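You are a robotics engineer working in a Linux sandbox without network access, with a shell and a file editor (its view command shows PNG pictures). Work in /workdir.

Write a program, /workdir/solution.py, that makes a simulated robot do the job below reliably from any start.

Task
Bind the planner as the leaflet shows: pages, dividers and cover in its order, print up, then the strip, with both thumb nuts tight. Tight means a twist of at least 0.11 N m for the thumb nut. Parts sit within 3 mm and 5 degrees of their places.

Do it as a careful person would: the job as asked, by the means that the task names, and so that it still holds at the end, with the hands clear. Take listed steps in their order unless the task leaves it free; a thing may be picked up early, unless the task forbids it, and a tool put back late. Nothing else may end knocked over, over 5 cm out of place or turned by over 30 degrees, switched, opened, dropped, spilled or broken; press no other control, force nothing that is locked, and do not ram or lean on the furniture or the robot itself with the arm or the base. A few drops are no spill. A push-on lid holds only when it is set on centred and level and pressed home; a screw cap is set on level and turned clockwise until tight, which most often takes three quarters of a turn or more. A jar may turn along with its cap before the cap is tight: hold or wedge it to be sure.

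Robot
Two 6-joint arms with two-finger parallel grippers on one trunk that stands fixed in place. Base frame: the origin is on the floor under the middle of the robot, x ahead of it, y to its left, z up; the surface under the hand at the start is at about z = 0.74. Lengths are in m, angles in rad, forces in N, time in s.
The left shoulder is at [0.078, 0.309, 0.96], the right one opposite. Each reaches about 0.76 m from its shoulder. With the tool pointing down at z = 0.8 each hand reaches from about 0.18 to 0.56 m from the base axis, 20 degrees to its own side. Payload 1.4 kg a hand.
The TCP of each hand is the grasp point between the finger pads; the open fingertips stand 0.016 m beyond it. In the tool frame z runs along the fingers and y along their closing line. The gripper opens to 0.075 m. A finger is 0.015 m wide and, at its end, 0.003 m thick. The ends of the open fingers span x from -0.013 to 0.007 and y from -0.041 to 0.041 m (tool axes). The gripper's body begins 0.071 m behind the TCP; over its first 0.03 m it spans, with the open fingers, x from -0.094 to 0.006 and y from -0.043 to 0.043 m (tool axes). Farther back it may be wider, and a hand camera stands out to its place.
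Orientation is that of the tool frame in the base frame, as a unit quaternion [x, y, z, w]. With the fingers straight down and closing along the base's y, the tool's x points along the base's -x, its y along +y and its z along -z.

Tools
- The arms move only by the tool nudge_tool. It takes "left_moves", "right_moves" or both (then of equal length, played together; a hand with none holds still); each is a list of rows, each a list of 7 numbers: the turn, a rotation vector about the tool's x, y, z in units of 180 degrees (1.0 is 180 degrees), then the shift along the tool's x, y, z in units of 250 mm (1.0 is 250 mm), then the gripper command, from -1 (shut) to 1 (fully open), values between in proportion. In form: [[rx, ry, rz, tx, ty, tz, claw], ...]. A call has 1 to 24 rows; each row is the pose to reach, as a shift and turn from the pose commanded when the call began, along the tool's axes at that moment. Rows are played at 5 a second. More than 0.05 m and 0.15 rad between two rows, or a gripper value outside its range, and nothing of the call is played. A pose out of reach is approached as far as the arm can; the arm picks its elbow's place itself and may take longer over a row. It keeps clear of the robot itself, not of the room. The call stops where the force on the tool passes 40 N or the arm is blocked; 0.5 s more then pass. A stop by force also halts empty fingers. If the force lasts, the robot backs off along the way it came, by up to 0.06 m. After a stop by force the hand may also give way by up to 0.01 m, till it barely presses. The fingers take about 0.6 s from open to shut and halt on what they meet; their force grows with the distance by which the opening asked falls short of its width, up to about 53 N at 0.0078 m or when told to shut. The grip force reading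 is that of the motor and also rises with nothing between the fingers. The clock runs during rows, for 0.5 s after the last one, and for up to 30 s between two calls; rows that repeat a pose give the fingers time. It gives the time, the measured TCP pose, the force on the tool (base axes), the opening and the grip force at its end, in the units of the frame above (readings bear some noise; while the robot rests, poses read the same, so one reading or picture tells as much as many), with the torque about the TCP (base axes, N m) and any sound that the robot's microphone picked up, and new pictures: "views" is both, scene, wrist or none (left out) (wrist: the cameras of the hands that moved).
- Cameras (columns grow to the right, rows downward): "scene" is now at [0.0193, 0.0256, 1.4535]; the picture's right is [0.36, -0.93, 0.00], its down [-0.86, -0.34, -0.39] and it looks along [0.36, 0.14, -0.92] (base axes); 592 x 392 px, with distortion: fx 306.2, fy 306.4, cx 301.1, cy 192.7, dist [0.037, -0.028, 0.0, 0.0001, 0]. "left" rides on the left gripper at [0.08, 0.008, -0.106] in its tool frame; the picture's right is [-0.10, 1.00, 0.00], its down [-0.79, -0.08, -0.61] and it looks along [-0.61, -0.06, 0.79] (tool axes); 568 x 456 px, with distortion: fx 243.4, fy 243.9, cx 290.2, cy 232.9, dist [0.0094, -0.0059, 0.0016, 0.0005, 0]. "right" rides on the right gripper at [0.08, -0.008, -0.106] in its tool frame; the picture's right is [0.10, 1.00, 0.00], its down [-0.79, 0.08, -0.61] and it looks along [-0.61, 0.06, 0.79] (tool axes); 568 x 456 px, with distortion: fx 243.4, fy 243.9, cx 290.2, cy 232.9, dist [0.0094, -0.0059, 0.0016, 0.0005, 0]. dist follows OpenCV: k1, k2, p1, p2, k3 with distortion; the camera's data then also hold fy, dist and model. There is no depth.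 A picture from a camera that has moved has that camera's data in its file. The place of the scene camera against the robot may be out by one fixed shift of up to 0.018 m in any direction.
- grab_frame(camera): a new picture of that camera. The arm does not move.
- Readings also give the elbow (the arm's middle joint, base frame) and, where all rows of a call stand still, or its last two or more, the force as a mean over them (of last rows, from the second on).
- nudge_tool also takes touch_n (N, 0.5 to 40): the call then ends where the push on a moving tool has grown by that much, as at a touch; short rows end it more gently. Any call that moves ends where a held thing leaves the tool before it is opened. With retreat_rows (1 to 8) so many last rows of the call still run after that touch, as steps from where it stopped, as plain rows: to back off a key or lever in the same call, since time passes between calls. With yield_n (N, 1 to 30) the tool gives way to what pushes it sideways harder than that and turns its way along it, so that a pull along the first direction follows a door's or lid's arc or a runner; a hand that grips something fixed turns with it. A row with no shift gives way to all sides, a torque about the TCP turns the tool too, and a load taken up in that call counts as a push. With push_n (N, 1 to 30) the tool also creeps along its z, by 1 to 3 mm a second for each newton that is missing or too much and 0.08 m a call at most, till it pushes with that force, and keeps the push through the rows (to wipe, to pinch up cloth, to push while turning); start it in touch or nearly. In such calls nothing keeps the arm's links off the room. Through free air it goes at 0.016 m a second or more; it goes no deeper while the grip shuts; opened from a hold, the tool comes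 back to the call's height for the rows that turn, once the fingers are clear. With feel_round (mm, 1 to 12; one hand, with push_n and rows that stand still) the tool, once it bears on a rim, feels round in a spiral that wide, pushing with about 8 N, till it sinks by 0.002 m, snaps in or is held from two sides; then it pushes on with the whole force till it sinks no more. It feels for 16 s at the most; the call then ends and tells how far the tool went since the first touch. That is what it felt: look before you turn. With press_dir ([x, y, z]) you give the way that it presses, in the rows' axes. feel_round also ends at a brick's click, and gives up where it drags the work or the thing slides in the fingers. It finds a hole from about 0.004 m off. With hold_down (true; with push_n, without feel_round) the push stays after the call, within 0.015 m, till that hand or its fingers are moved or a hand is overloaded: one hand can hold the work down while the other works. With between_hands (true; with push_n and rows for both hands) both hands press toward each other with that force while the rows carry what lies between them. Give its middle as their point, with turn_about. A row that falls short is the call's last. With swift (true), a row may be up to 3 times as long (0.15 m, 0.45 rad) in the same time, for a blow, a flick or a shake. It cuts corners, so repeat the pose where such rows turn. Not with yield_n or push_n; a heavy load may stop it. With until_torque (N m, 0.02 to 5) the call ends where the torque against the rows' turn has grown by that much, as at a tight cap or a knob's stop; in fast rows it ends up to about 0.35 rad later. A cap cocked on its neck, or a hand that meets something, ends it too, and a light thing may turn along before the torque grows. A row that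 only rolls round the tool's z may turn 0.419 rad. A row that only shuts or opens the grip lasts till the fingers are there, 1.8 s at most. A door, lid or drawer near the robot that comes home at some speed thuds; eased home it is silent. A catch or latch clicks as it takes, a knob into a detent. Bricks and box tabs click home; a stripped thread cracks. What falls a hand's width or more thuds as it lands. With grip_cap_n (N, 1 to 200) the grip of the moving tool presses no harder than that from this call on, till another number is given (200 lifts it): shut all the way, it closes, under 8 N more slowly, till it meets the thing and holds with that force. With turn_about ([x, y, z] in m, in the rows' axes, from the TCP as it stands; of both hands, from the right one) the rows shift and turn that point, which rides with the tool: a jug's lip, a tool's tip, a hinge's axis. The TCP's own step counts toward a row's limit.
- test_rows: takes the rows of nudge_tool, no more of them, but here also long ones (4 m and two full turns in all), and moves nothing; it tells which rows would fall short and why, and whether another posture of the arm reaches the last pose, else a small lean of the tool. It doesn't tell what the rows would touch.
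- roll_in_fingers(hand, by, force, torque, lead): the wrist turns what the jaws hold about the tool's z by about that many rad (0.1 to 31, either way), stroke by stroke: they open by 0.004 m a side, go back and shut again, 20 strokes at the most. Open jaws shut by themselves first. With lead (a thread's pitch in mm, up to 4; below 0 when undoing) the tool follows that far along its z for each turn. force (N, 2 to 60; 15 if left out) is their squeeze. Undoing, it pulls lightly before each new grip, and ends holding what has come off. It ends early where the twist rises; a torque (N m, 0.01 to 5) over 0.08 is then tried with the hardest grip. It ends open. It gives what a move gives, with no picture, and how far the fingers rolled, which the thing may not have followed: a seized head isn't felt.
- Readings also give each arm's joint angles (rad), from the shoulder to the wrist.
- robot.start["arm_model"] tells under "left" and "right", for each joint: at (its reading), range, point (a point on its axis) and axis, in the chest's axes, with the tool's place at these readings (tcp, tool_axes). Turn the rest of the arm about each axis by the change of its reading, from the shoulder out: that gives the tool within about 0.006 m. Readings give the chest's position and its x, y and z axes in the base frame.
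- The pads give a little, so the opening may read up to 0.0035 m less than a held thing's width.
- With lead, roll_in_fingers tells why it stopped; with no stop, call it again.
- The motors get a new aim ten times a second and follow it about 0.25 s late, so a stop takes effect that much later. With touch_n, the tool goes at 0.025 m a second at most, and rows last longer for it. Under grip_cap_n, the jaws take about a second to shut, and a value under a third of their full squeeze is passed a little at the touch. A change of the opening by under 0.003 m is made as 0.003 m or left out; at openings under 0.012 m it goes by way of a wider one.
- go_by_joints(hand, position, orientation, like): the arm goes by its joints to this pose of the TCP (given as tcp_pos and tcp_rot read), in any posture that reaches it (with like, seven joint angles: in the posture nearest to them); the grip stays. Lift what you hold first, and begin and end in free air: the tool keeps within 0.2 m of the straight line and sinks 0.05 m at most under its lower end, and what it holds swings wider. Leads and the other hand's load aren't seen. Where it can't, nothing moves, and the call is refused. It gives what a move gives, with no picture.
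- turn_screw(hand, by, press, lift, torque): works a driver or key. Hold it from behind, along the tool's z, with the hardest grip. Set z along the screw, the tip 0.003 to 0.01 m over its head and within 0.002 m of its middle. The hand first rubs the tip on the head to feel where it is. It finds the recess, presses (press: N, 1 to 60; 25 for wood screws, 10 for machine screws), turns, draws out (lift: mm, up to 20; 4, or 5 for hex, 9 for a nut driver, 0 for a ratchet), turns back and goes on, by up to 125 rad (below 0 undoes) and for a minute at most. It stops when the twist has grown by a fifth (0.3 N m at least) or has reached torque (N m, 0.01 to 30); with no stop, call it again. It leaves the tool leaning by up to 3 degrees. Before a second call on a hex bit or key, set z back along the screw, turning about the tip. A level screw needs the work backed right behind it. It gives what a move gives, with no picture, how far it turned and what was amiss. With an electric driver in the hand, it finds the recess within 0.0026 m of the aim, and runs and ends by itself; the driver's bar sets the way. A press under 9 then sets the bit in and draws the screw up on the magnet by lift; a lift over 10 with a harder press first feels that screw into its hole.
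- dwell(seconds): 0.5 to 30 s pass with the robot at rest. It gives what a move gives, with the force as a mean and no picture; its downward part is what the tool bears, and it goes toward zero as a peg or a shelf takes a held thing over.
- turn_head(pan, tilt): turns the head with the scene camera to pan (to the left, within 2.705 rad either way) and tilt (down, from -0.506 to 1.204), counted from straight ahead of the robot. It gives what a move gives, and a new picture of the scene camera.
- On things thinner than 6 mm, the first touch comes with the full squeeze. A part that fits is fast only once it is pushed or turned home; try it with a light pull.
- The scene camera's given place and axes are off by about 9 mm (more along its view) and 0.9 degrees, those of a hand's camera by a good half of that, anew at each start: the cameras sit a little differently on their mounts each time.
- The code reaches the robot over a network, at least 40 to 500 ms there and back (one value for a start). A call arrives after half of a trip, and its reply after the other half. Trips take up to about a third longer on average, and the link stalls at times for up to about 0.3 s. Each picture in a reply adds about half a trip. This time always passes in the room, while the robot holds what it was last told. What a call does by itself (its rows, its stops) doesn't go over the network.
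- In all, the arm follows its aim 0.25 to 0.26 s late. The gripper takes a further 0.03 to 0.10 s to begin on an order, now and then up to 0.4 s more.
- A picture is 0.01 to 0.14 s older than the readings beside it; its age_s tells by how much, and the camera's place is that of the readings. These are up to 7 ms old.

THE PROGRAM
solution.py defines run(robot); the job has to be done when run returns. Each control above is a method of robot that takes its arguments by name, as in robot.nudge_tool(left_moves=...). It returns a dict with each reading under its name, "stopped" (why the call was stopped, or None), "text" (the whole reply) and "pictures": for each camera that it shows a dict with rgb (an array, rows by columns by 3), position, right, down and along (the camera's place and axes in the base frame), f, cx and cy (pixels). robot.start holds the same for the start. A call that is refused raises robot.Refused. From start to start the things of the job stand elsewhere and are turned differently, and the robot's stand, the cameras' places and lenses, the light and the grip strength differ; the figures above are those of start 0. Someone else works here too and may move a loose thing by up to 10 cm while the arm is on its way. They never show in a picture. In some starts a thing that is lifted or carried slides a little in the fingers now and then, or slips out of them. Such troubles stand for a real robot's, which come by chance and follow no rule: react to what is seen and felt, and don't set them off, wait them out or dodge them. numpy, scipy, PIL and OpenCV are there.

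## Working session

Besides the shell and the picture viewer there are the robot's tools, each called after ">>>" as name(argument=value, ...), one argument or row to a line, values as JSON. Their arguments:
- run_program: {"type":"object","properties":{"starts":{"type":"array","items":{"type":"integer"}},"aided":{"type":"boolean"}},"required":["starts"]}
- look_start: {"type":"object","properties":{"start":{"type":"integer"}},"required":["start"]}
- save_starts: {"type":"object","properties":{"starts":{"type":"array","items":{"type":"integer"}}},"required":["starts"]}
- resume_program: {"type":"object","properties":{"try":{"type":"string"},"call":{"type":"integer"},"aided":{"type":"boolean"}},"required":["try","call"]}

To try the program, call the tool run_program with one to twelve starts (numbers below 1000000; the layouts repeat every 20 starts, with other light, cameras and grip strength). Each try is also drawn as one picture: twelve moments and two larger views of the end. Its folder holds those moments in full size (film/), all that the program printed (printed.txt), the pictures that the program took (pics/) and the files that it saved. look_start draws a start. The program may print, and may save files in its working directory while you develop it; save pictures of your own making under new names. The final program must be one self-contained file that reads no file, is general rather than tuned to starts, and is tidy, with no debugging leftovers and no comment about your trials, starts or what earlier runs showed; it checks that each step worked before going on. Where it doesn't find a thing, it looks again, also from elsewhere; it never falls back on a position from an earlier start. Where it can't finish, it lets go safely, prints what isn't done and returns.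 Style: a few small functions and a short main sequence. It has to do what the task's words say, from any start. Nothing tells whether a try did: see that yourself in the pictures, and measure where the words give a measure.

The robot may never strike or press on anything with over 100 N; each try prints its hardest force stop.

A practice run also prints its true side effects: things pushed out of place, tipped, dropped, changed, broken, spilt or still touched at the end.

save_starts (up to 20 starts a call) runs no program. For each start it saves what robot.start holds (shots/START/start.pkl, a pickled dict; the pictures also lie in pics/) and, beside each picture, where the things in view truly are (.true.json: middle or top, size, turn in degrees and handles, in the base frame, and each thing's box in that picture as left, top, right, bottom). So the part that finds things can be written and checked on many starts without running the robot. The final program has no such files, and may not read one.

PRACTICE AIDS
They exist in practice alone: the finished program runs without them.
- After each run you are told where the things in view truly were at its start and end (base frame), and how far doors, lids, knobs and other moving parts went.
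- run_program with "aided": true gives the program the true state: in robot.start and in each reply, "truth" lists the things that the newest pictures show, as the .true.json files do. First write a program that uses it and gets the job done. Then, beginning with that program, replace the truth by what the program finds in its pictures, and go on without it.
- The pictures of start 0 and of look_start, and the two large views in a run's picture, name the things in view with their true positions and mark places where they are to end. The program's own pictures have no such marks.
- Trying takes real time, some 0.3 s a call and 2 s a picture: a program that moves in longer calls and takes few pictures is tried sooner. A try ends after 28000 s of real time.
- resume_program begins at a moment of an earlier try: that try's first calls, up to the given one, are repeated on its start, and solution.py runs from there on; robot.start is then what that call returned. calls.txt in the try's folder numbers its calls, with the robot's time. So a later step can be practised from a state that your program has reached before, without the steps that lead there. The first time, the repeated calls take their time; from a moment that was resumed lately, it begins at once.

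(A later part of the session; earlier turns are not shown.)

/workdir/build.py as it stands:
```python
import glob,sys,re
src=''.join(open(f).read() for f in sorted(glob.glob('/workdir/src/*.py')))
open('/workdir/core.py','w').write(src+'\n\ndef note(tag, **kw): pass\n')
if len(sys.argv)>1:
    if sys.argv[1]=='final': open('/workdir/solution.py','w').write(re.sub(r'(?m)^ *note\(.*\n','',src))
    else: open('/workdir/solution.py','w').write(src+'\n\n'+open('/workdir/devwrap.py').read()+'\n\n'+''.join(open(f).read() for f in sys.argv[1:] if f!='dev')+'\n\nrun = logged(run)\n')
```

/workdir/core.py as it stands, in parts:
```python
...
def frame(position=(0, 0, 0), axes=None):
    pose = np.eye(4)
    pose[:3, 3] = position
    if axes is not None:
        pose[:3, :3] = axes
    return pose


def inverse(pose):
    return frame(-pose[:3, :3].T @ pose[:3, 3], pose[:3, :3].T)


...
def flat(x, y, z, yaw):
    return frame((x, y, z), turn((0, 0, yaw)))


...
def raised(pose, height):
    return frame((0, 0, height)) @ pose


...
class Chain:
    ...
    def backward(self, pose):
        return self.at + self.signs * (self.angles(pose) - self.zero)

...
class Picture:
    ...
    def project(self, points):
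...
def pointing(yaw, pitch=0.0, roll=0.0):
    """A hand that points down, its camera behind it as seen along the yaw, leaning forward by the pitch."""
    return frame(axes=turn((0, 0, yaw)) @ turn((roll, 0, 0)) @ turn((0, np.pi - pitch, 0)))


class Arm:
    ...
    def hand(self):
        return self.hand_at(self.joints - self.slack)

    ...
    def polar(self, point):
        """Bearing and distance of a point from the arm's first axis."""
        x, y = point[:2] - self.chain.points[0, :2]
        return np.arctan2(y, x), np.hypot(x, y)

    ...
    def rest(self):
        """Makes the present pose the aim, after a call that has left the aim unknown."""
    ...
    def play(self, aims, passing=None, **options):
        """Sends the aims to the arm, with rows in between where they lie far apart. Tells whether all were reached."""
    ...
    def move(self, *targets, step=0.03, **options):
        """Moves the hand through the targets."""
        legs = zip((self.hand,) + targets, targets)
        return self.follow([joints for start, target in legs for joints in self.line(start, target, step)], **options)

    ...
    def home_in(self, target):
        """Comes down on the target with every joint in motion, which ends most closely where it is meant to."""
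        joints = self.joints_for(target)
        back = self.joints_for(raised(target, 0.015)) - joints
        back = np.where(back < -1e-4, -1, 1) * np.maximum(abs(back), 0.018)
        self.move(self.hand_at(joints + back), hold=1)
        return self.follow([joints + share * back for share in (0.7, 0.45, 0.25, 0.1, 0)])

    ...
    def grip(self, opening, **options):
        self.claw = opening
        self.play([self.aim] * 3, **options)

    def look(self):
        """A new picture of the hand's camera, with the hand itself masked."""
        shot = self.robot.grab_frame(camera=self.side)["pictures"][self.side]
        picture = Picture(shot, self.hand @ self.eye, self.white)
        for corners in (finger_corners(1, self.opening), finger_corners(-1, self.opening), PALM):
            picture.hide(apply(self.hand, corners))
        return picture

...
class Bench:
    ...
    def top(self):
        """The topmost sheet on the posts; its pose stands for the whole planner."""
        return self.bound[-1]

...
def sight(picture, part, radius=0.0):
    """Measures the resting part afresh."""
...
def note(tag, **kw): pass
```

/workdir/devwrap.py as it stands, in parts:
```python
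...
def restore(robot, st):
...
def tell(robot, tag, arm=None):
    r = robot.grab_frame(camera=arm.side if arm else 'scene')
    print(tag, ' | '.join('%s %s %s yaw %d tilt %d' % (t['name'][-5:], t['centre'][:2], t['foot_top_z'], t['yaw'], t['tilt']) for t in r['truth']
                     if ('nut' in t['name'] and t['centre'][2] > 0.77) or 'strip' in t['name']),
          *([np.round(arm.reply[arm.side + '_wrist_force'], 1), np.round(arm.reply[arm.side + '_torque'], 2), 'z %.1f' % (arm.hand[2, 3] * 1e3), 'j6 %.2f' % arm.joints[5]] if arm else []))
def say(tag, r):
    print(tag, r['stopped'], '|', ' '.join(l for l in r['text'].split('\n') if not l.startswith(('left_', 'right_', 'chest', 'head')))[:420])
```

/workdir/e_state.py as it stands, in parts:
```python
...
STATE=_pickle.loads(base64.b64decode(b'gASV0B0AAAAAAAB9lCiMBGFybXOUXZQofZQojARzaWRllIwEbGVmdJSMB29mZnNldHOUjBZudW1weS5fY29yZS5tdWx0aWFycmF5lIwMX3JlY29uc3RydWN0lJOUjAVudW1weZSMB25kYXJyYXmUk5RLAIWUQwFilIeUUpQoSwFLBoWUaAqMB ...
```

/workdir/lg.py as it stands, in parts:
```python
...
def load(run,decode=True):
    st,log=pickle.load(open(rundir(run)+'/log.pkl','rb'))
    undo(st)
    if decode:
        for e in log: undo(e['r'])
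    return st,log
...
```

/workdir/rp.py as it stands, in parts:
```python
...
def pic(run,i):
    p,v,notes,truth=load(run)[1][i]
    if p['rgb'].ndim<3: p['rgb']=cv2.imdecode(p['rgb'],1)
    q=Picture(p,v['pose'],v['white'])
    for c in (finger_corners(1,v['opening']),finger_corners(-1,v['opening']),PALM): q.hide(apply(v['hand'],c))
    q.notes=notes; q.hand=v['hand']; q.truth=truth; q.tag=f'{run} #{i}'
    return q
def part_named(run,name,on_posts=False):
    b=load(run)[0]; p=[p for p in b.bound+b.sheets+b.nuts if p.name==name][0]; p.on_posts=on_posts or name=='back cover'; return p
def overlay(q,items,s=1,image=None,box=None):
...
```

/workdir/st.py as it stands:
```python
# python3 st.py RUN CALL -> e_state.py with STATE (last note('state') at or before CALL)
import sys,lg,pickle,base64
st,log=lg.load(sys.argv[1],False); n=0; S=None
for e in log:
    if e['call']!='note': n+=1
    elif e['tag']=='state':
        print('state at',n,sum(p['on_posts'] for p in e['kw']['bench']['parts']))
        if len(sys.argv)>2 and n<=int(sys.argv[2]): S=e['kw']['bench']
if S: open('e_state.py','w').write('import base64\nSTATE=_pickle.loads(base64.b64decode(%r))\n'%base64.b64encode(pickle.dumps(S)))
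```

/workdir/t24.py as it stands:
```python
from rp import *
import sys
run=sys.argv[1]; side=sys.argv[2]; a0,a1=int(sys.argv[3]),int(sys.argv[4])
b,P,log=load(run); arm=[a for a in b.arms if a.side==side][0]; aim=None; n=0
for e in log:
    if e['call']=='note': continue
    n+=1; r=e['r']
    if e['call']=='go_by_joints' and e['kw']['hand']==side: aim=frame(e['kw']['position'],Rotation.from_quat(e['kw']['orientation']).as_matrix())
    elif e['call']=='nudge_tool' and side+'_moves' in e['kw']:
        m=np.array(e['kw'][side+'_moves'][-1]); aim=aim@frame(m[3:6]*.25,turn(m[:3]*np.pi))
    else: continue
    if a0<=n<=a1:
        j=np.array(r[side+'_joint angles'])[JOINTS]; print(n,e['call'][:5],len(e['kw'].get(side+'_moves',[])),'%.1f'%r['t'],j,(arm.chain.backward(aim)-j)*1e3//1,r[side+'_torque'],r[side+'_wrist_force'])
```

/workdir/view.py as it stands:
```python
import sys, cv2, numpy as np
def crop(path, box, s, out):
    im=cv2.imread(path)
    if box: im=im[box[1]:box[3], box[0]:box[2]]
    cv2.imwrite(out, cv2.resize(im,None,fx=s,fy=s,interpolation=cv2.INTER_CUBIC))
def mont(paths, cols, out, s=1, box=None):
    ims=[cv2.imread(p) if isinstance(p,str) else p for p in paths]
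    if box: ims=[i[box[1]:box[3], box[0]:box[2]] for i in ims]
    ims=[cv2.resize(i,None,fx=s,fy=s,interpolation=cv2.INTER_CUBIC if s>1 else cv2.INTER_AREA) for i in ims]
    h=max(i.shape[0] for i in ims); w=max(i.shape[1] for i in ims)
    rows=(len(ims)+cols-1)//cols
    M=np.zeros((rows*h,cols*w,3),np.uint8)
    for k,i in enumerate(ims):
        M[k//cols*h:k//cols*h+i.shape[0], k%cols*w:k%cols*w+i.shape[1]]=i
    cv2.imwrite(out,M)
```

```bash
cd /workdir; cat > e10.py <<'E'
def twist(arm, by, **kw):
    arm.play([arm.aim] * 4, push_n=12)
    done = arm.move(arm.hand @ flat(0, 0, 0, by), hold=0, push_n=12, **kw)
    if not done: say('twist', arm.reply)
    tell(arm.robot, '   ', arm)
    if done: arm.rest()
    return done
def around_nut(arm, nut, roll, height):
    spot = raised(nut.pose, height)[:3, 3]
    return frame(spot) @ pointing(arm.polar(spot)[0] + roll)
def run(robot):
    bench = restore(robot, STATE)
    arm = bench.arms[0]; nut = arm.load
    nut.pose = bench.top().pose @ frame((nut.post, 0, 0.017))
    arm.grip(0.0, grip_cap_n=200)
    twist(arm, 1.5, until_torque=0.2)
    for k in range(12):
        arm.grip(0.045); arm.load = None
        arm.move(raised(arm.hand, 0.016), step=0.008, hold=0)
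        arm.move(around_nut(arm, nut, 1.5, 0.008))
        sight(arm.look(), nut)
        arm.home_in(around_nut(arm, nut, 1.5, -0.009))
        sight(arm.look(), nut)
        print('miss', (inverse(arm.hand) @ nut.pose)[:3, 3] * 1e3)
        note('state', bench=bench)
        arm.grip(0.0, grip_cap_n=200)
        if not twist(arm, 3.0, until_torque=0.2): break
    note('state', bench=bench)
E
python3 build.py e_state.py e10.py
```

```text
(no output)
```

>>> resume_program(
  try="026_start17",
  call=459,
  aided=true,
)

```text
start 17: the program ran to its end; ended at 1470 s after 177 calls; force stops 0; side effects: pl nut0 is still touched; picture: runs/029_start17/film.png
truly, at the start (base frame, m): planner back cover middle [0.383, 0.189, 0.764], turned 137.0 degrees; green page block middle [0.304, 0.507, 0.756], turned 9.0 degrees; green divider middle [0.295, -0.156, 0.753], turned -4.0 degrees; yellow page block middle [0.317, 0.42, 0.756], turned 9.0 degrees; yellow divider middle [0.307, 0.02, 0.753], turned -4.0 degrees; pink page block middle [0.29, 0.594, 0.756], turned 9.0 degrees; pink divider middle [0.301, -0.068, 0.753], turned -4.0 degrees; planner front cover middle [0.452, 0.53, 0.753], turned -81.0 degrees; binding strip middle [0.445, -0.128, 0.754], turned -94.0 degrees; thumb nut middle [0.432, -0.015, 0.751], turned -94.0 degrees; thumb nut middle [0.472, 0.002, 0.751], turned -174.0 degrees; brown divider tray middle [0.353, -0.072, 0.746], turned -94.0 degrees; grey page tray middle [0.358, 0.515, 0.746], turned -81.0 degrees
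truly, at the end (base frame, m): planner back cover middle [0.264, 0.191, 0.764], turned -110.0 degrees; green page block middle [0.265, 0.19, 0.747], turned -110.0 degrees; green divider middle [0.262, 0.185, 0.752], turned -110.0 degrees; yellow page block middle [0.264, 0.19, 0.757], turned -110.0 degrees; yellow divider middle [0.262, 0.185, 0.762], turned -110.0 degrees; pink page block middle [0.264, 0.19, 0.767], turned -110.0 degrees; pink divider middle [0.262, 0.186, 0.772], turned -109.0 degrees; planner front cover middle [0.264, 0.191, 0.774], turned -110.0 degrees; binding strip middle [0.281, 0.184, 0.778], turned 70.0 degrees; thumb nut middle [0.299, 0.233, 0.787], turned -163.0 degrees; thumb nut middle [0.475, 0.0, 0.751], turned -174.0 degrees; grey page tray middle [0.358, 0.515, 0.746], turned -81.0 degrees; brown divider tray middle [0.357, -0.074, 0.746], turned -94.0 degrees; planner leaflet middle [0.643, 0.226, 0.873], turned -91.0 degrees
    strip [0.275, 0.189] [0.775, 0.78] yaw 74 tilt 0 | b nut [0.29, 0.24] [0.784, 0.798] yaw 91 tilt 0 [-0.6 -0.8 13.2] [-0.09  0.2   0.03] z 781.1 j6 -1.34
miss [-0.8788 -1.4993 -9.568 ]
    strip [0.275, 0.189] [0.775, 0.78] yaw 74 tilt 0 | b nut [0.29, 0.239] [0.784, 0.798] yaw -82 tilt 0 [-0.4 -0.1 12.4] [0.   0.08 0.07] z 785.2 j6 -1.33
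miss [ -0.2711  -3.0191 -11.1945]
    strip [0.275, 0.189] [0.775, 0.78] yaw 75 tilt 0 | b nut [0.289, 0.239] [0.784, 0.797] yaw 107 tilt 0 [-1.1 -1.5 14. ] [0.01 0.03 0.07] z 783.2 j6 -1.34
miss [ 0.1941 -0.6568 -8.497 ]
    strip [0.275, 0.188] [0.775, 0.78] yaw 74 tilt 0 | b nut [0.29, 0.239] [0.783, 0.797] yaw -63 tilt 0 [-2.6 -1.2 14.6] [-0.02  0.1   0.05] z 785.6 j6 -1.34
miss [-0.5839  0.0814 -8.6377]
    strip [0.276, 0.188] [0.775, 0.781] yaw 74 tilt 0 | b nut [0.291, 0.238] [0.783, 0.797] yaw 126 tilt 0 [-0.7 -0.5 14.3] [-0.12 -0.07  0.03] z 786.3 j6 -1.33
miss [  0.0156  -0.9857 -10.6028]
    strip [0.276, 0.187] [0.775, 0.78] yaw 73 tilt 0 | b nut [0.291, 0.238] [0.782, 0.796] yaw -46 tilt 0 [-1.4 -1.  14.5] [0.01 0.09 0.01] z 784.2 j6 -1.33
miss [ 0.191  -0.5556 -8.9291]
    strip [0.277, 0.187] [0.775, 0.78] yaw 73 tilt 0 | b nut [0.292, 0.237] [0.782, 0.796] yaw 143 tilt 0 [-1.1 -0.5 15.9] [-0.04 -0.02  0.03] z 785.5 j6 -1.34
miss [ 0.5061 -0.2332 -8.7982]
    strip [0.278, 0.186] [0.775, 0.781] yaw 73 tilt 0 | b nut [0.294, 0.237] [0.782, 0.795] yaw -27 tilt 0 [-2.  -1.  14.3] [-0.01 -0.05  0.01] z 785.6 j6 -1.34
miss [ 1.244  -1.2979 -9.4467]
    strip [0.278, 0.186] [0.775, 0.78] yaw 73 tilt 0 | b nut [0.294, 0.236] [0.781, 0.795] yaw 160 tilt 0 [-1.2 -2.5 14.7] [ 0.03  0.04 -0.01] z 784.8 j6 -1.34
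miss [ 1.1359  1.4563 -8.9226]
    strip [0.28, 0.186] [0.775, 0.781] yaw 72 tilt 0 | b nut [0.296, 0.236] [0.781, 0.795] yaw -12 tilt 0 [-1.8 -1.8 14.9] [-0.02 -0.04  0.06] z 785.5 j6 -1.33
miss [ 0.2973  0.5871 -8.7696]
    strip [0.28, 0.185] [0.775, 0.78] yaw 71 tilt 0 | b nut [0.297, 0.234] [0.781, 0.794] yaw 178 tilt 0 [-2.  -0.4 15.2] [-0.04  0.04  0.02] z 786.3 j6 -1.33
miss [-0.102  -1.3911 -9.3124]
    strip [0.28, 0.185] [0.775, 0.78] yaw 71 tilt 0 | b nut [0.297, 0.234] [0.78, 0.794] yaw 6 tilt 0 [-0.4 -1.  12.9] [0.   0.07 0.07] z 784.8 j6 -1.34
miss [ 1.0286 -0.3394 -8.9763]
    strip [0.281, 0.184] [0.775, 0.78] yaw 71 tilt 0 | b nut [0.299, 0.233] [0.78, 0.793] yaw -163 tilt 0 [-1.7 -1.4 14.9] [0.05 0.04 0.16] z 785.4 j6 -1.34
calls 177 cpu 15
```

```bash
cd /workdir; python3 st.py 029_start17 177 | tail -2; tail -2 runs/029_start17/calls.txt; sed -n '1,/^def run/p' e10.py | head -n -1 > e11.py; cat >> e11.py <<'E'
def run(robot):
    bench = restore(robot, STATE)
    arm = bench.arms[0]; nut = bench.nuts[0]
    arm.grip(0.045); arm.load = None
    arm.move(raised(arm.hand, 0.016), step=0.008, hold=0)
    arm.move(around_nut(arm, nut, 1.5, 0.008))
    nut.pose[2, 3] = bench.top().pose[2, 3] + 0.0135
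    sight(arm.look(), nut)
    arm.home_in(around_nut(arm, nut, 1.5, -0.008))
    sight(arm.look(), nut)
    arm.grip(0.0, grip_cap_n=200)
    note('state', bench=bench)
    arm.play([arm.aim] * 4, push_n=12)
    tell(robot, 'start', arm)
    for k in range(20):
        arm.move(arm.hand @ flat(0, 0, 0, 0.12), hold=1, push_n=12)
        print(arm.reply.get('sound'), arm.reply['left_finger_force'], 'lag %.0f' % (1e3 * (arm.chain.backward(arm.aim) - arm.joints)[5]), end=' ')
        tell(robot, '', arm)
E
python3 build.py e_state.py e11.py
```

```text
state at 171 9
state at 177 9
635 1468.8 s grab_frame
636 1469.8 s go_by_joints
```

>>> resume_program(
  try="029_start17",
  call=636,
  aided=true,
)

```text
start 17: the program ran to its end; ended at 1540 s after 55 calls; force stops 0; side effects: pl nut0 is still touched; picture: runs/030_start17/film.png
truly, at the start (base frame, m): planner back cover middle [0.383, 0.189, 0.764], turned 137.0 degrees; green page block middle [0.304, 0.507, 0.756], turned 9.0 degrees; green divider middle [0.295, -0.156, 0.753], turned -4.0 degrees; yellow page block middle [0.317, 0.42, 0.756], turned 9.0 degrees; yellow divider middle [0.307, 0.02, 0.753], turned -4.0 degrees; pink page block middle [0.29, 0.594, 0.756], turned 9.0 degrees; pink divider middle [0.301, -0.068, 0.753], turned -4.0 degrees; planner front cover middle [0.452, 0.53, 0.753], turned -81.0 degrees; binding strip middle [0.445, -0.128, 0.754], turned -94.0 degrees; thumb nut middle [0.432, -0.015, 0.751], turned -94.0 degrees; thumb nut middle [0.472, 0.002, 0.751], turned -174.0 degrees; brown divider tray middle [0.353, -0.072, 0.746], turned -94.0 degrees; grey page tray middle [0.358, 0.515, 0.746], turned -81.0 degrees
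truly, at the end (base frame, m): planner back cover middle [0.245, 0.201, 0.764], turned -133.0 degrees; green page block middle [0.245, 0.201, 0.747], turned -133.0 degrees; yellow page block middle [0.244, 0.201, 0.757], turned -132.0 degrees; yellow divider middle [0.24, 0.197, 0.762], turned -133.0 degrees; pink page block middle [0.244, 0.201, 0.767], turned -132.0 degrees; pink divider middle [0.241, 0.197, 0.772], turned -132.0 degrees; planner front cover middle [0.245, 0.201, 0.774], turned -132.0 degrees; binding strip middle [0.257, 0.189, 0.778], turned 48.0 degrees; thumb nut middle [0.293, 0.227, 0.786], turned 91.0 degrees; thumb nut middle [0.475, 0.0, 0.751], turned -174.0 degrees; grey page tray middle [0.358, 0.515, 0.746], turned -81.0 degrees; brown divider tray middle [0.357, -0.074, 0.746], turned -94.0 degrees; planner leaflet middle [0.643, 0.226, 0.873], turned -91.0 degrees
.3, 0.23] [0.78, 0.793] yaw 164 tilt 0 [-2.2  3.3 12.1] [0.08 0.01 0.18] z 783.1 j6 0.69
None 54.0 lag -26  strip [0.28, 0.181] [0.775, 0.78] yaw 68 tilt 0 | b nut [0.3, 0.229] [0.78, 0.793] yaw 159 tilt 0 [-0.8  2.8 12. ] [0.18 0.08 0.18] z 782.8 j6 0.60
None 54.4 lag -25  strip [0.279, 0.18] [0.775, 0.78] yaw 67 tilt 0 | b nut [0.3, 0.228] [0.78, 0.793] yaw 153 tilt 0 [-1.3  3.7 12.6] [ 0.07 -0.02  0.19] z 782.7 j6 0.50
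None 54.0 lag -25  strip [0.279, 0.18] [0.775, 0.78] yaw 67 tilt 0 | b nut [0.3, 0.228] [0.78, 0.793] yaw 148 tilt 0 [-1.6  2.6 13.6] [0.14 0.   0.18] z 782.6 j6 0.41
None 53.7 lag -31  strip [0.279, 0.18] [0.775, 0.78] yaw 67 tilt 0 | b nut [0.3, 0.227] [0.78, 0.793] yaw 143 tilt 0 [-0.5  1.2 13.2] [0.16 0.   0.23] z 782.5 j6 0.32
None 54.0 lag -31  strip [0.278, 0.179] [0.775, 0.78] yaw 66 tilt 0 | b nut [0.3, 0.227] [0.78, 0.793] yaw 138 tilt 0 [-0.8  1.9 12.2] [ 0.13 -0.04  0.17] z 782.3 j6 0.24
None 54.9 lag -34  strip [0.277, 0.179] [0.775, 0.78] yaw 65 tilt 0 | b nut [0.3, 0.226] [0.78, 0.793] yaw 133 tilt 0 [-1.4  2.  13.8] [0.18 0.   0.18] z 782.0 j6 0.15
None 53.7 lag -37  strip [0.276, 0.179] [0.775, 0.78] yaw 64 tilt 0 | b nut [0.299, 0.226] [0.78, 0.793] yaw 128 tilt 0 [-0.8  2.2 13.5] [ 0.24 -0.05  0.15] z 782.0 j6 0.07
None 54.2 lag -40  strip [0.274, 0.179] [0.775, 0.78] yaw 63 tilt 0 | b nut [0.299, 0.226] [0.78, 0.793] yaw 123 tilt 0 [ 0.   1.1 12.7] [ 0.25 -0.06  0.14] z 781.9 j6 -0.01
None 54.5 lag -40  strip [0.27, 0.181] [0.775, 0.78] yaw 59 tilt 0 | b nut [0.297, 0.225] [0.78, 0.793] yaw 118 tilt 0 [ 0.1  1.  13.5] [ 0.25 -0.02  0.13] z 781.9 j6 -0.09
None 53.8 lag -42  strip [0.268, 0.182] [0.775, 0.78] yaw 58 tilt 0 | b nut [0.297, 0.225] [0.78, 0.793] yaw 112 tilt 0 [ 3.1  0.2 14.3] [ 0.24 -0.05  0.15] z 781.7 j6 -0.17
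None 54.3 lag -44  strip [0.267, 0.182] [0.775, 0.78] yaw 57 tilt 0 | b nut [0.296, 0.225] [0.78, 0.793] yaw 107 tilt 0 [ 2.8 -1.  13.3] [0.27 0.02 0.16] z 781.9 j6 -0.24
None 53.9 lag -41  strip [0.264, 0.183] [0.775, 0.78] yaw 55 tilt 0 | b nut [0.295, 0.225] [0.78, 0.793] yaw 102 tilt 0 [ 1.6 -0.6 13.2] [ 0.31 -0.19  0.17] z 781.7 j6 -0.32
None 54.1 lag -39  strip [0.261, 0.185] [0.775, 0.781] yaw 52 tilt 0 | b nut [0.295, 0.226] [0.78, 0.793] yaw 96 tilt 0 [ 0.8 -0.3 13.1] [ 0.21 -0.25  0.12] z 781.4 j6 -0.40
None 54.0 lag -43  strip [0.257, 0.189] [0.775, 0.78] yaw 48 tilt 0 | b nut [0.293, 0.227] [0.78, 0.793] yaw 91 tilt 0 [ 1.6 -0.1 12.4] [ 0.21 -0.2   0.16] z 781.4 j6 -0.48
calls 55 cpu 2
```

```bash
cd /workdir; head -9 runs/030_start17/printed.txt; python3 t24.py 030_start17 left 10 55 | cut -c1-170
```

```text
start strip [0.281, 0.184] [0.775, 0.78] yaw 71 tilt 0 | b nut [0.299, 0.233] [0.78, 0.793] yaw -163 tilt 0 [-2.1  2.9 14.1] [0.21 0.15 0.  ] z 783.7 j6 1.29
None 54.1 lag -22  strip [0.281, 0.184] [0.775, 0.78] yaw 70 tilt 0 | b nut [0.299, 0.233] [0.78, 0.793] yaw -169 tilt 0 [-2.4  2.2 11.4] [0.14 0.08 0.14] z 783.7 j6 1.18
None 53.9 lag -27  strip [0.281, 0.183] [0.775, 0.78] yaw 70 tilt 0 | b nut [0.299, 0.232] [0.78, 0.793] yaw -174 tilt 0 [-1.4  3.2 12.5] [0.16 0.1  0.17] z 783.6 j6 1.08
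None 54.5 lag -27  strip [0.281, 0.183] [0.775, 0.78] yaw 69 tilt 0 | b nut [0.3, 0.232] [0.78, 0.793] yaw -180 tilt 0 [-1.8  3.3 11.8] [0.11 0.1  0.14] z 783.5 j6 0.99
None 53.6 lag -25  strip [0.28, 0.182] [0.775, 0.78] yaw 69 tilt 0 | b nut [0.3, 0.231] [0.78, 0.793] yaw 175 tilt 0 [-1.8  3.3 11.9] [0.07 0.09 0.2 ] z 783.4 j6 0.89
None 54.1 lag -26  strip [0.28, 0.182] [0.775, 0.78] yaw 69 tilt 0 | b nut [0.3, 0.23] [0.78, 0.793] yaw 169 tilt 0 [-0.8  4.2 12.3] [0.12 0.09 0.13] z 783.3 j6 0.79
None 53.7 lag -21  strip [0.28, 0.181] [0.775, 0.78] yaw 68 tilt 0 | b nut [0.3, 0.23] [0.78, 0.793] yaw 164 tilt 0 [-2.2  3.3 12.1] [0.08 0.01 0.18] z 783.1 j6 0.69
None 54.0 lag -26  strip [0.28, 0.181] [0.775, 0.78] yaw 68 tilt 0 | b nut [0.3, 0.229] [0.78, 0.793] yaw 159 tilt 0 [-0.8  2.8 12. ] [0.18 0.08 0.18] z 782.8 j6 0.60
None 54.4 lag -25  strip [0.279, 0.18] [0.775, 0.78] yaw 67 tilt 0 | b nut [0.3, 0.228] [0.78, 0.793] yaw 153 tilt 0 [-1.3  3.7 12.6] [ 0.07 -0.02  0.19] z 782.7 j6 0.50
10 nudge 4 1486.2 [0.103 0.148 2.365 0.62  1.546 1.312] [  5.  14.   9. -10.  10.   8.] [-0.05, 0.02, -0.01] [0.5, 1.4, 1.1]
11 nudge 10 1488.9 [0.084 0.192 2.389 0.553 1.527 1.293] [-15.  16.   9. -12. -11. -15.] [0.03, 0.05, 0.02] [-1.0, -0.3, 1.4]
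13 nudge 3 1490.9 [0.08  0.194 2.389 0.552 1.524 1.29 ] [-11.  14.   9. -11.  -8. -12.] [0.08, -0.02, 0.02] [-1.5, -0.9, 2.1]
14 nudge 4 1492.4 [0.082 0.197 2.391 0.548 1.522 1.29 ] [-13.  11.   7.  -7.  -6. -12.] [0.21, 0.15, 0.0] [-2.1, 2.9, 14.1]
16 nudge 7 1494.7 [0.087 0.223 2.36  0.564 1.511 1.183] [  9.   5.  -9.  -2.   0. -22.] [0.14, 0.08, 0.14] [-2.4, 2.2, 11.4]
18 nudge 7 1497.0 [0.093 0.246 2.332 0.578 1.504 1.084] [ 10.   8. -12.   0.  -3. -28.] [0.16, 0.1, 0.17] [-1.4, 3.2, 12.5]
20 nudge 7 1499.3 [0.099 0.269 2.304 0.592 1.501 0.988] [ 12.   6. -10.  -1.  -6. -29.] [0.11, 0.1, 0.14] [-1.8, 3.3, 11.8]
22 nudge 7 1501.7 [0.11  0.291 2.278 0.607 1.496 0.888] [ 10.   6. -11.  -2.  -6. -25.] [0.07, 0.09, 0.2] [-1.8, 3.3, 11.9]
24 nudge 7 1504.0 [0.12  0.311 2.251 0.62  1.492 0.794] [ 10.   7. -10.  -1.  -7. -28.] [0.12, 0.09, 0.13] [-0.8, 4.2, 12.3]
26 nudge 7 1506.4 [0.131 0.335 2.224 0.639 1.485 0.695] [ 10.   3.  -8.  -5.  -4. -24.] [0.08, 0.01, 0.18] [-2.2, 3.3, 12.1]
28 nudge 7 1508.7 [0.143 0.353 2.201 0.653 1.482 0.6  ] [ 10.   7. -13.  -1.  -8. -28.] [0.18, 0.08, 0.18] [-0.8, 2.8, 12.0]
30 nudge 7 1511.0 [0.157 0.374 2.175 0.67  1.478 0.506] [  8.   3.  -7.  -5.  -6. -27.] [0.07, -0.02, 0.19] [-1.3, 3.7, 12.6]
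32 nudge 7 1513.4 [0.169 0.391 2.152 0.686 1.475 0.414] [  9.   4.  -7.  -5.  -8. -29.] [0.14, 0.0, 0.18] [-1.6, 2.6, 13.6]
34 nudge 7 1515.8 [0.183 0.41  2.129 0.703 1.471 0.326] [  8.   2.  -4.  -6. -10. -34.] [0.16, 0.0, 0.23] [-0.5, 1.2, 13.2]
36 nudge 7 1518.1 [0.199 0.426 2.11  0.721 1.47  0.237] [  6.   2.  -6.  -7. -10. -31.] [0.13, -0.04, 0.17] [-0.8, 1.9, 12.2]
38 nudge 7 1520.5 [0.213 0.442 2.091 0.737 1.466 0.155] [  5.   2.  -6.  -6.  -9. -36.] [0.18, 0.0, 0.18] [-1.4, 2.0, 13.8]
40 nudge 7 1522.9 [0.225 0.454 2.075 0.752 1.463 0.073] [  7.   3.  -6.  -6. -10. -39.] [0.24, -0.05, 0.15] [-0.8, 2.2, 13.5]
42 nudge 7 1525.3 [ 0.243  0.468  2.059  0.768  1.464 -0.007] [  3.   1.  -4.  -7. -14. -42.] [0.25, -0.06, 0.14] [0.0, 1.1, 12.7]
44 nudge 7 1527.6 [ 0.262  0.468  2.059  0.773  1.47  -0.087] [  1. -25. -18.   5. -20. -42.] [0.25, -0.02, 0.13] [0.1, 1.0, 13.5]
46 nudge 7 1530.0 [ 0.279  0.466  2.061  0.775  1.473 -0.166] [  3. -22.   9. -15. -19. -43.] [0.24, -0.05, 0.15] [3.1, 0.2, 14.3]
48 nudge 7 1532.3 [ 0.298  0.463  2.065  0.773  1.478 -0.241] [  1. -23.  11. -14. -21. -46.] [0.27, 0.02, 0.16] [2.8, -1.0, 13.3]
50 nudge 7 1534.6 [ 0.318  0.459  2.072  0.773  1.485 -0.321] [ -1. -24.   9. -13. -23. -43.] [0.31, -0.19, 0.17] [1.6, -0.6, 13.2]
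52 nudge 7 1536.9 [ 0.337  0.456  2.079  0.773  1.496 -0.403] [ -1. -25.   9. -15. -27. -41.] [0.21, -0.25, 0.12] [0.8, -0.3, 13.1]
54 nudge 7 1539.2 [ 0.356  0.449  2.091  0.771  1.506 -0.48 ] [ -1. -25.   9. -16. -28. -46.] [0.21, -0.2, 0.16] [1.6, -0.1, 12.4]
```

```bash
cd /workdir; python3 - <<'E'
import lg
st,log=lg.load('030_start17',False)
keys=set()
for e in log: keys|=set(e['r'])
print(keys)
E
python3 st.py 029_start17 171 | tail -1; grep -n "" runs/029_start17/calls.txt | sed -n '626,636p'; sed -n '1,/^def run/p' e10.py | head -n -1 > e11.py; cat >> e11.py <<'E'
def run(robot):
    bench = restore(robot, STATE)
    arm = bench.arms[0]; nut = bench.nuts[0]
    nut.pose[2, 3] = bench.top().pose[2, 3] + 0.0135
    for s in range(4):
        arm.grip(0.0, grip_cap_n=200)
        arm.play([arm.aim] * 5, push_n=25)
        start = arm.hand; out = []
        for k in range(1, 8):
            ok = arm.move(raised(start, arm.hand[2, 3] - start[2, 3]) @ flat(0, 0, 0, 0.42 * k), hold=0, push_n=25)
            r = robot.grab_frame(camera='left'); T = {t['name']: t for t in r['truth'] if t['centre'][2] > 0.77}
            print(s, k, ok, 'Tz %.2f' % arm.reply['left_torque'][2], 'lag %.0f' % (1e3 * (arm.chain.backward(arm.aim) - arm.joints)[5]), 'F', arm.reply['left_wrist_force'], 'z %.1f' % (arm.hand[2, 3] * 1e3),
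                  [T[n]['yaw'] for n in ('thumb nut', 'binding strip') if n in T], [v for q, v in arm.reply.items() if 'sound' in q or 'heard' in q])
        arm.rest()
        arm.grip(0.045); arm.load = None
        arm.move(raised(arm.hand, 0.016), step=0.008, hold=0)
        arm.move(around_nut(arm, nut, 1.5, 0.008))
        sight(arm.look(), nut)
        arm.home_in(around_nut(arm, nut, 1.5, -0.007))
        sight(arm.look(), nut)
        note('state', bench=bench)
E
python3 build.py e_state.py e11.py
```

```text
{'taken', "left joints allow a turn about the tool's z of", 'right_torque', 'left_torque', 'right_tcp_pos', 'left_wrist_force', 't', 'stopped', 'left_mean force', 'text', 'pictures', 'truth', 'right_mean force', 'left_opening', 'right_wrist_force', 'right_opening', 'left_joint angles', 'left_finger_force', 'left_elbow', 'right_tcp_rot', 'chest position', 'right_elbow', 'chest axes', 'head pan, tilt', 'right_joint angles', 'left_tcp_rot', 'left_tcp_pos', 'right_finger_force'}
state at 177 9
626:626 1452.0 s nudge_tool
627:627 1452.1 s grab_frame
628:628 1454.1 s nudge_tool
629:629 1456.8 s nudge_tool
630:630 1456.9 s grab_frame
631:631 1458.9 s nudge_tool
632:632 1460.3 s nudge_tool
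633:633 1466.4 s nudge_tool
634:634 1468.6 s nudge_tool
635:635 1468.8 s grab_frame
636:636 1469.8 s go_by_joints
```

>>> resume_program(
  try="029_start17",
  call=630,
  aided=true,
)

```text
start 17: the program ran to its end; ended at 1622 s after 105 calls; force stops 0; side effects: pl nut0 is still touched; picture: runs/031_start17/film.png
truly, at the start (base frame, m): planner back cover middle [0.383, 0.189, 0.764], turned 137.0 degrees; green page block middle [0.304, 0.507, 0.756], turned 9.0 degrees; green divider middle [0.295, -0.156, 0.753], turned -4.0 degrees; yellow page block middle [0.317, 0.42, 0.756], turned 9.0 degrees; yellow divider middle [0.307, 0.02, 0.753], turned -4.0 degrees; pink page block middle [0.29, 0.594, 0.756], turned 9.0 degrees; pink divider middle [0.301, -0.068, 0.753], turned -4.0 degrees; planner front cover middle [0.452, 0.53, 0.753], turned -81.0 degrees; binding strip middle [0.445, -0.128, 0.754], turned -94.0 degrees; thumb nut middle [0.432, -0.015, 0.751], turned -94.0 degrees; thumb nut middle [0.472, 0.002, 0.751], turned -174.0 degrees; brown divider tray middle [0.353, -0.072, 0.746], turned -94.0 degrees; grey page tray middle [0.358, 0.515, 0.746], turned -81.0 degrees
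truly, at the end (base frame, m): planner back cover middle [0.277, 0.192, 0.764], turned -126.0 degrees; yellow divider middle [0.273, 0.188, 0.762], turned -126.0 degrees; pink page block middle [0.277, 0.192, 0.766], turned -126.0 degrees; pink divider middle [0.274, 0.189, 0.772], turned -126.0 degrees; planner front cover middle [0.277, 0.193, 0.774], turned -126.0 degrees; binding strip middle [0.291, 0.182, 0.777], turned 54.0 degrees; thumb nut middle [0.322, 0.224, 0.786], turned -63.0 degrees; thumb nut middle [0.475, 0.0, 0.751], turned -174.0 degrees; grey page tray middle [0.358, 0.515, 0.746], turned -81.0 degrees; brown divider tray middle [0.357, -0.074, 0.746], turned -94.0 degrees; planner leaflet middle [0.643, 0.226, 0.873], turned -91.0 degrees
0 1 True Tz 0.04 lag -5 F [-1.7, 5.0, 21.9] z 784.9 [-18.0, 71.0] []
0 2 True Tz 0.06 lag -11 F [-2.0, 2.6, 27.9] z 784.5 [-41.0, 71.0] []
0 3 True Tz 0.08 lag -21 F [0.0, 1.2, 26.6] z 784.7 [-64.0, 71.0] []
0 4 True Tz 0.11 lag -28 F [-0.2, 0.5, 27.5] z 784.6 [-87.0, 70.0] []
0 5 True Tz 0.11 lag -28 F [1.5, 0.1, 26.2] z 784.5 [-110.0, 70.0] []
0 6 True Tz 0.11 lag -37 F [-1.0, -0.9, 25.8] z 784.4 [-133.0, 70.0] []
0 7 True Tz 0.09 lag -38 F [-3.4, -3.8, 26.7] z 784.5 [-157.0, 69.0] []
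1 1 True Tz 0.14 lag -21 F [-2.8, 4.5, 22.9] z 779.6 [-175.0, 69.0] []
1 2 True Tz 0.09 lag -22 F [-2.2, 2.3, 25.1] z 775.8 [167.0, 69.0] []
1 3 True Tz 0.16 lag -32 F [0.5, 2.3, 24.6] z 775.4 [143.0, 68.0] []
1 4 True Tz 0.20 lag -38 F [1.5, -0.3, 26.5] z 775.3 [120.0, 68.0] []
1 5 True Tz 0.16 lag -37 F [1.0, 0.5, 26.9] z 775.1 [95.0, 68.0] []
1 6 True Tz 0.16 lag -42 F [0.3, 0.3, 26.8] z 775.4 [71.0, 68.0] []
1 7 True Tz 0.16 lag -42 F [-0.8, -1.9, 27.3] z 775.2 [47.0, 67.0] []
2 1 True Tz 0.12 lag -25 F [0.0, 5.1, 22.2] z 775.9 [36.0, 67.0] []
2 2 True Tz 0.16 lag -32 F [0.7, 2.7, 25.9] z 774.9 [11.0, 66.0] []
2 3 True Tz 0.17 lag -40 F [1.5, 0.0, 25.8] z 775.0 [-13.0, 66.0] []
2 4 True Tz 0.22 lag -43 F [0.5, -0.8, 27.2] z 774.8 [-37.0, 66.0] []
2 5 True Tz 0.37 lag -68 F [-1.9, -1.6, 27.1] z 774.8 [-55.0, 62.0] []
2 6 True Tz 0.41 lag -75 F [-0.8, -3.9, 27.2] z 774.8 [-56.0, 62.0] []
2 7 True Tz 0.21 lag -57 F [-5.4, -4.1, 27.7] z 775.2 [-56.0, 61.0] []
3 1 True Tz 0.25 lag -30 F [-3.3, 3.3, 23.0] z 784.1 [-56.0, 61.0] []
3 2 True Tz 0.26 lag -41 F [-2.0, 2.4, 25.3] z 783.9 [-57.0, 60.0] []
3 3 False Tz 0.01 lag -3 F [-0.3, 0.4, 0.9] z 784.6 [-58.0, 59.0] []
3 4 True Tz 0.04 lag -32 F [-3.5, 0.5, 25.4] z 781.2 [-58.0, 59.0] []
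3 5 True Tz -0.01 lag -30 F [-2.7, 0.7, 26.7] z 777.5 [-58.0, 59.0] []
3 6 True Tz -0.01 lag -36 F [-2.2, 0.6, 20.0] z 770.6 [-59.0, 58.0] []
3 7 True Tz 0.07 lag -48 F [-3.4, -1.3, 26.6] z 770.1 [-59.0, 58.0] []
calls 105 cpu 6
```

```bash
cd /workdir; cat runs/031_start17/printed.txt
```

```text
0 1 True Tz 0.04 lag -5 F [-1.7, 5.0, 21.9] z 784.9 [-18.0, 71.0] []
0 2 True Tz 0.06 lag -11 F [-2.0, 2.6, 27.9] z 784.5 [-41.0, 71.0] []
0 3 True Tz 0.08 lag -21 F [0.0, 1.2, 26.6] z 784.7 [-64.0, 71.0] []
0 4 True Tz 0.11 lag -28 F [-0.2, 0.5, 27.5] z 784.6 [-87.0, 70.0] []
0 5 True Tz 0.11 lag -28 F [1.5, 0.1, 26.2] z 784.5 [-110.0, 70.0] []
0 6 True Tz 0.11 lag -37 F [-1.0, -0.9, 25.8] z 784.4 [-133.0, 70.0] []
0 7 True Tz 0.09 lag -38 F [-3.4, -3.8, 26.7] z 784.5 [-157.0, 69.0] []
1 1 True Tz 0.14 lag -21 F [-2.8, 4.5, 22.9] z 779.6 [-175.0, 69.0] []
1 2 True Tz 0.09 lag -22 F [-2.2, 2.3, 25.1] z 775.8 [167.0, 69.0] []
1 3 True Tz 0.16 lag -32 F [0.5, 2.3, 24.6] z 775.4 [143.0, 68.0] []
1 4 True Tz 0.20 lag -38 F [1.5, -0.3, 26.5] z 775.3 [120.0, 68.0] []
1 5 True Tz 0.16 lag -37 F [1.0, 0.5, 26.9] z 775.1 [95.0, 68.0] []
1 6 True Tz 0.16 lag -42 F [0.3, 0.3, 26.8] z 775.4 [71.0, 68.0] []
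1 7 True Tz 0.16 lag -42 F [-0.8, -1.9, 27.3] z 775.2 [47.0, 67.0] []
2 1 True Tz 0.12 lag -25 F [0.0, 5.1, 22.2] z 775.9 [36.0, 67.0] []
2 2 True Tz 0.16 lag -32 F [0.7, 2.7, 25.9] z 774.9 [11.0, 66.0] []
2 3 True Tz 0.17 lag -40 F [1.5, 0.0, 25.8] z 775.0 [-13.0, 66.0] []
2 4 True Tz 0.22 lag -43 F [0.5, -0.8, 27.2] z 774.8 [-37.0, 66.0] []
2 5 True Tz 0.37 lag -68 F [-1.9, -1.6, 27.1] z 774.8 [-55.0, 62.0] []
2 6 True Tz 0.41 lag -75 F [-0.8, -3.9, 27.2] z 774.8 [-56.0, 62.0] []
2 7 True Tz 0.21 lag -57 F [-5.4, -4.1, 27.7] z 775.2 [-56.0, 61.0] []
3 1 True Tz 0.25 lag -30 F [-3.3, 3.3, 23.0] z 784.1 [-56.0, 61.0] []
3 2 True Tz 0.26 lag -41 F [-2.0, 2.4, 25.3] z 783.9 [-57.0, 60.0] []
3 3 False Tz 0.01 lag -3 F [-0.3, 0.4, 0.9] z 784.6 [-58.0, 59.0] []
3 4 True Tz 0.04 lag -32 F [-3.5, 0.5, 25.4] z 781.2 [-58.0, 59.0] []
3 5 True Tz -0.01 lag -30 F [-2.7, 0.7, 26.7] z 777.5 [-58.0, 59.0] []
3 6 True Tz -0.01 lag -36 F [-2.2, 0.6, 20.0] z 770.6 [-59.0, 58.0] []
3 7 True Tz 0.07 lag -48 F [-3.4, -1.3, 26.6] z 770.1 [-59.0, 58.0] []
calls 105 cpu 6
```

```bash
cd /workdir
cat > t25.py <<'E'
from rp import *
run='031_start17'
b,P,log=load(run)
strip=part_named(run,'strip',True); nut=part_named(run,'thumb nut')
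ims=[]
for i in (4,8,9,10,11,12,14,17,20,24,27,28,29,30,31,32):
    q=pic(run,i); u=q.project(q.hand[:3,3])
    ims.append(overlay(q,[],3,box=(u[0]-75,u[1]-55,u[0]+75,u[1]+45)))
mont(ims,4,'v/b.png',1)
E
rm v/b.png; python3 t25.py
```

```text
(no output)
```

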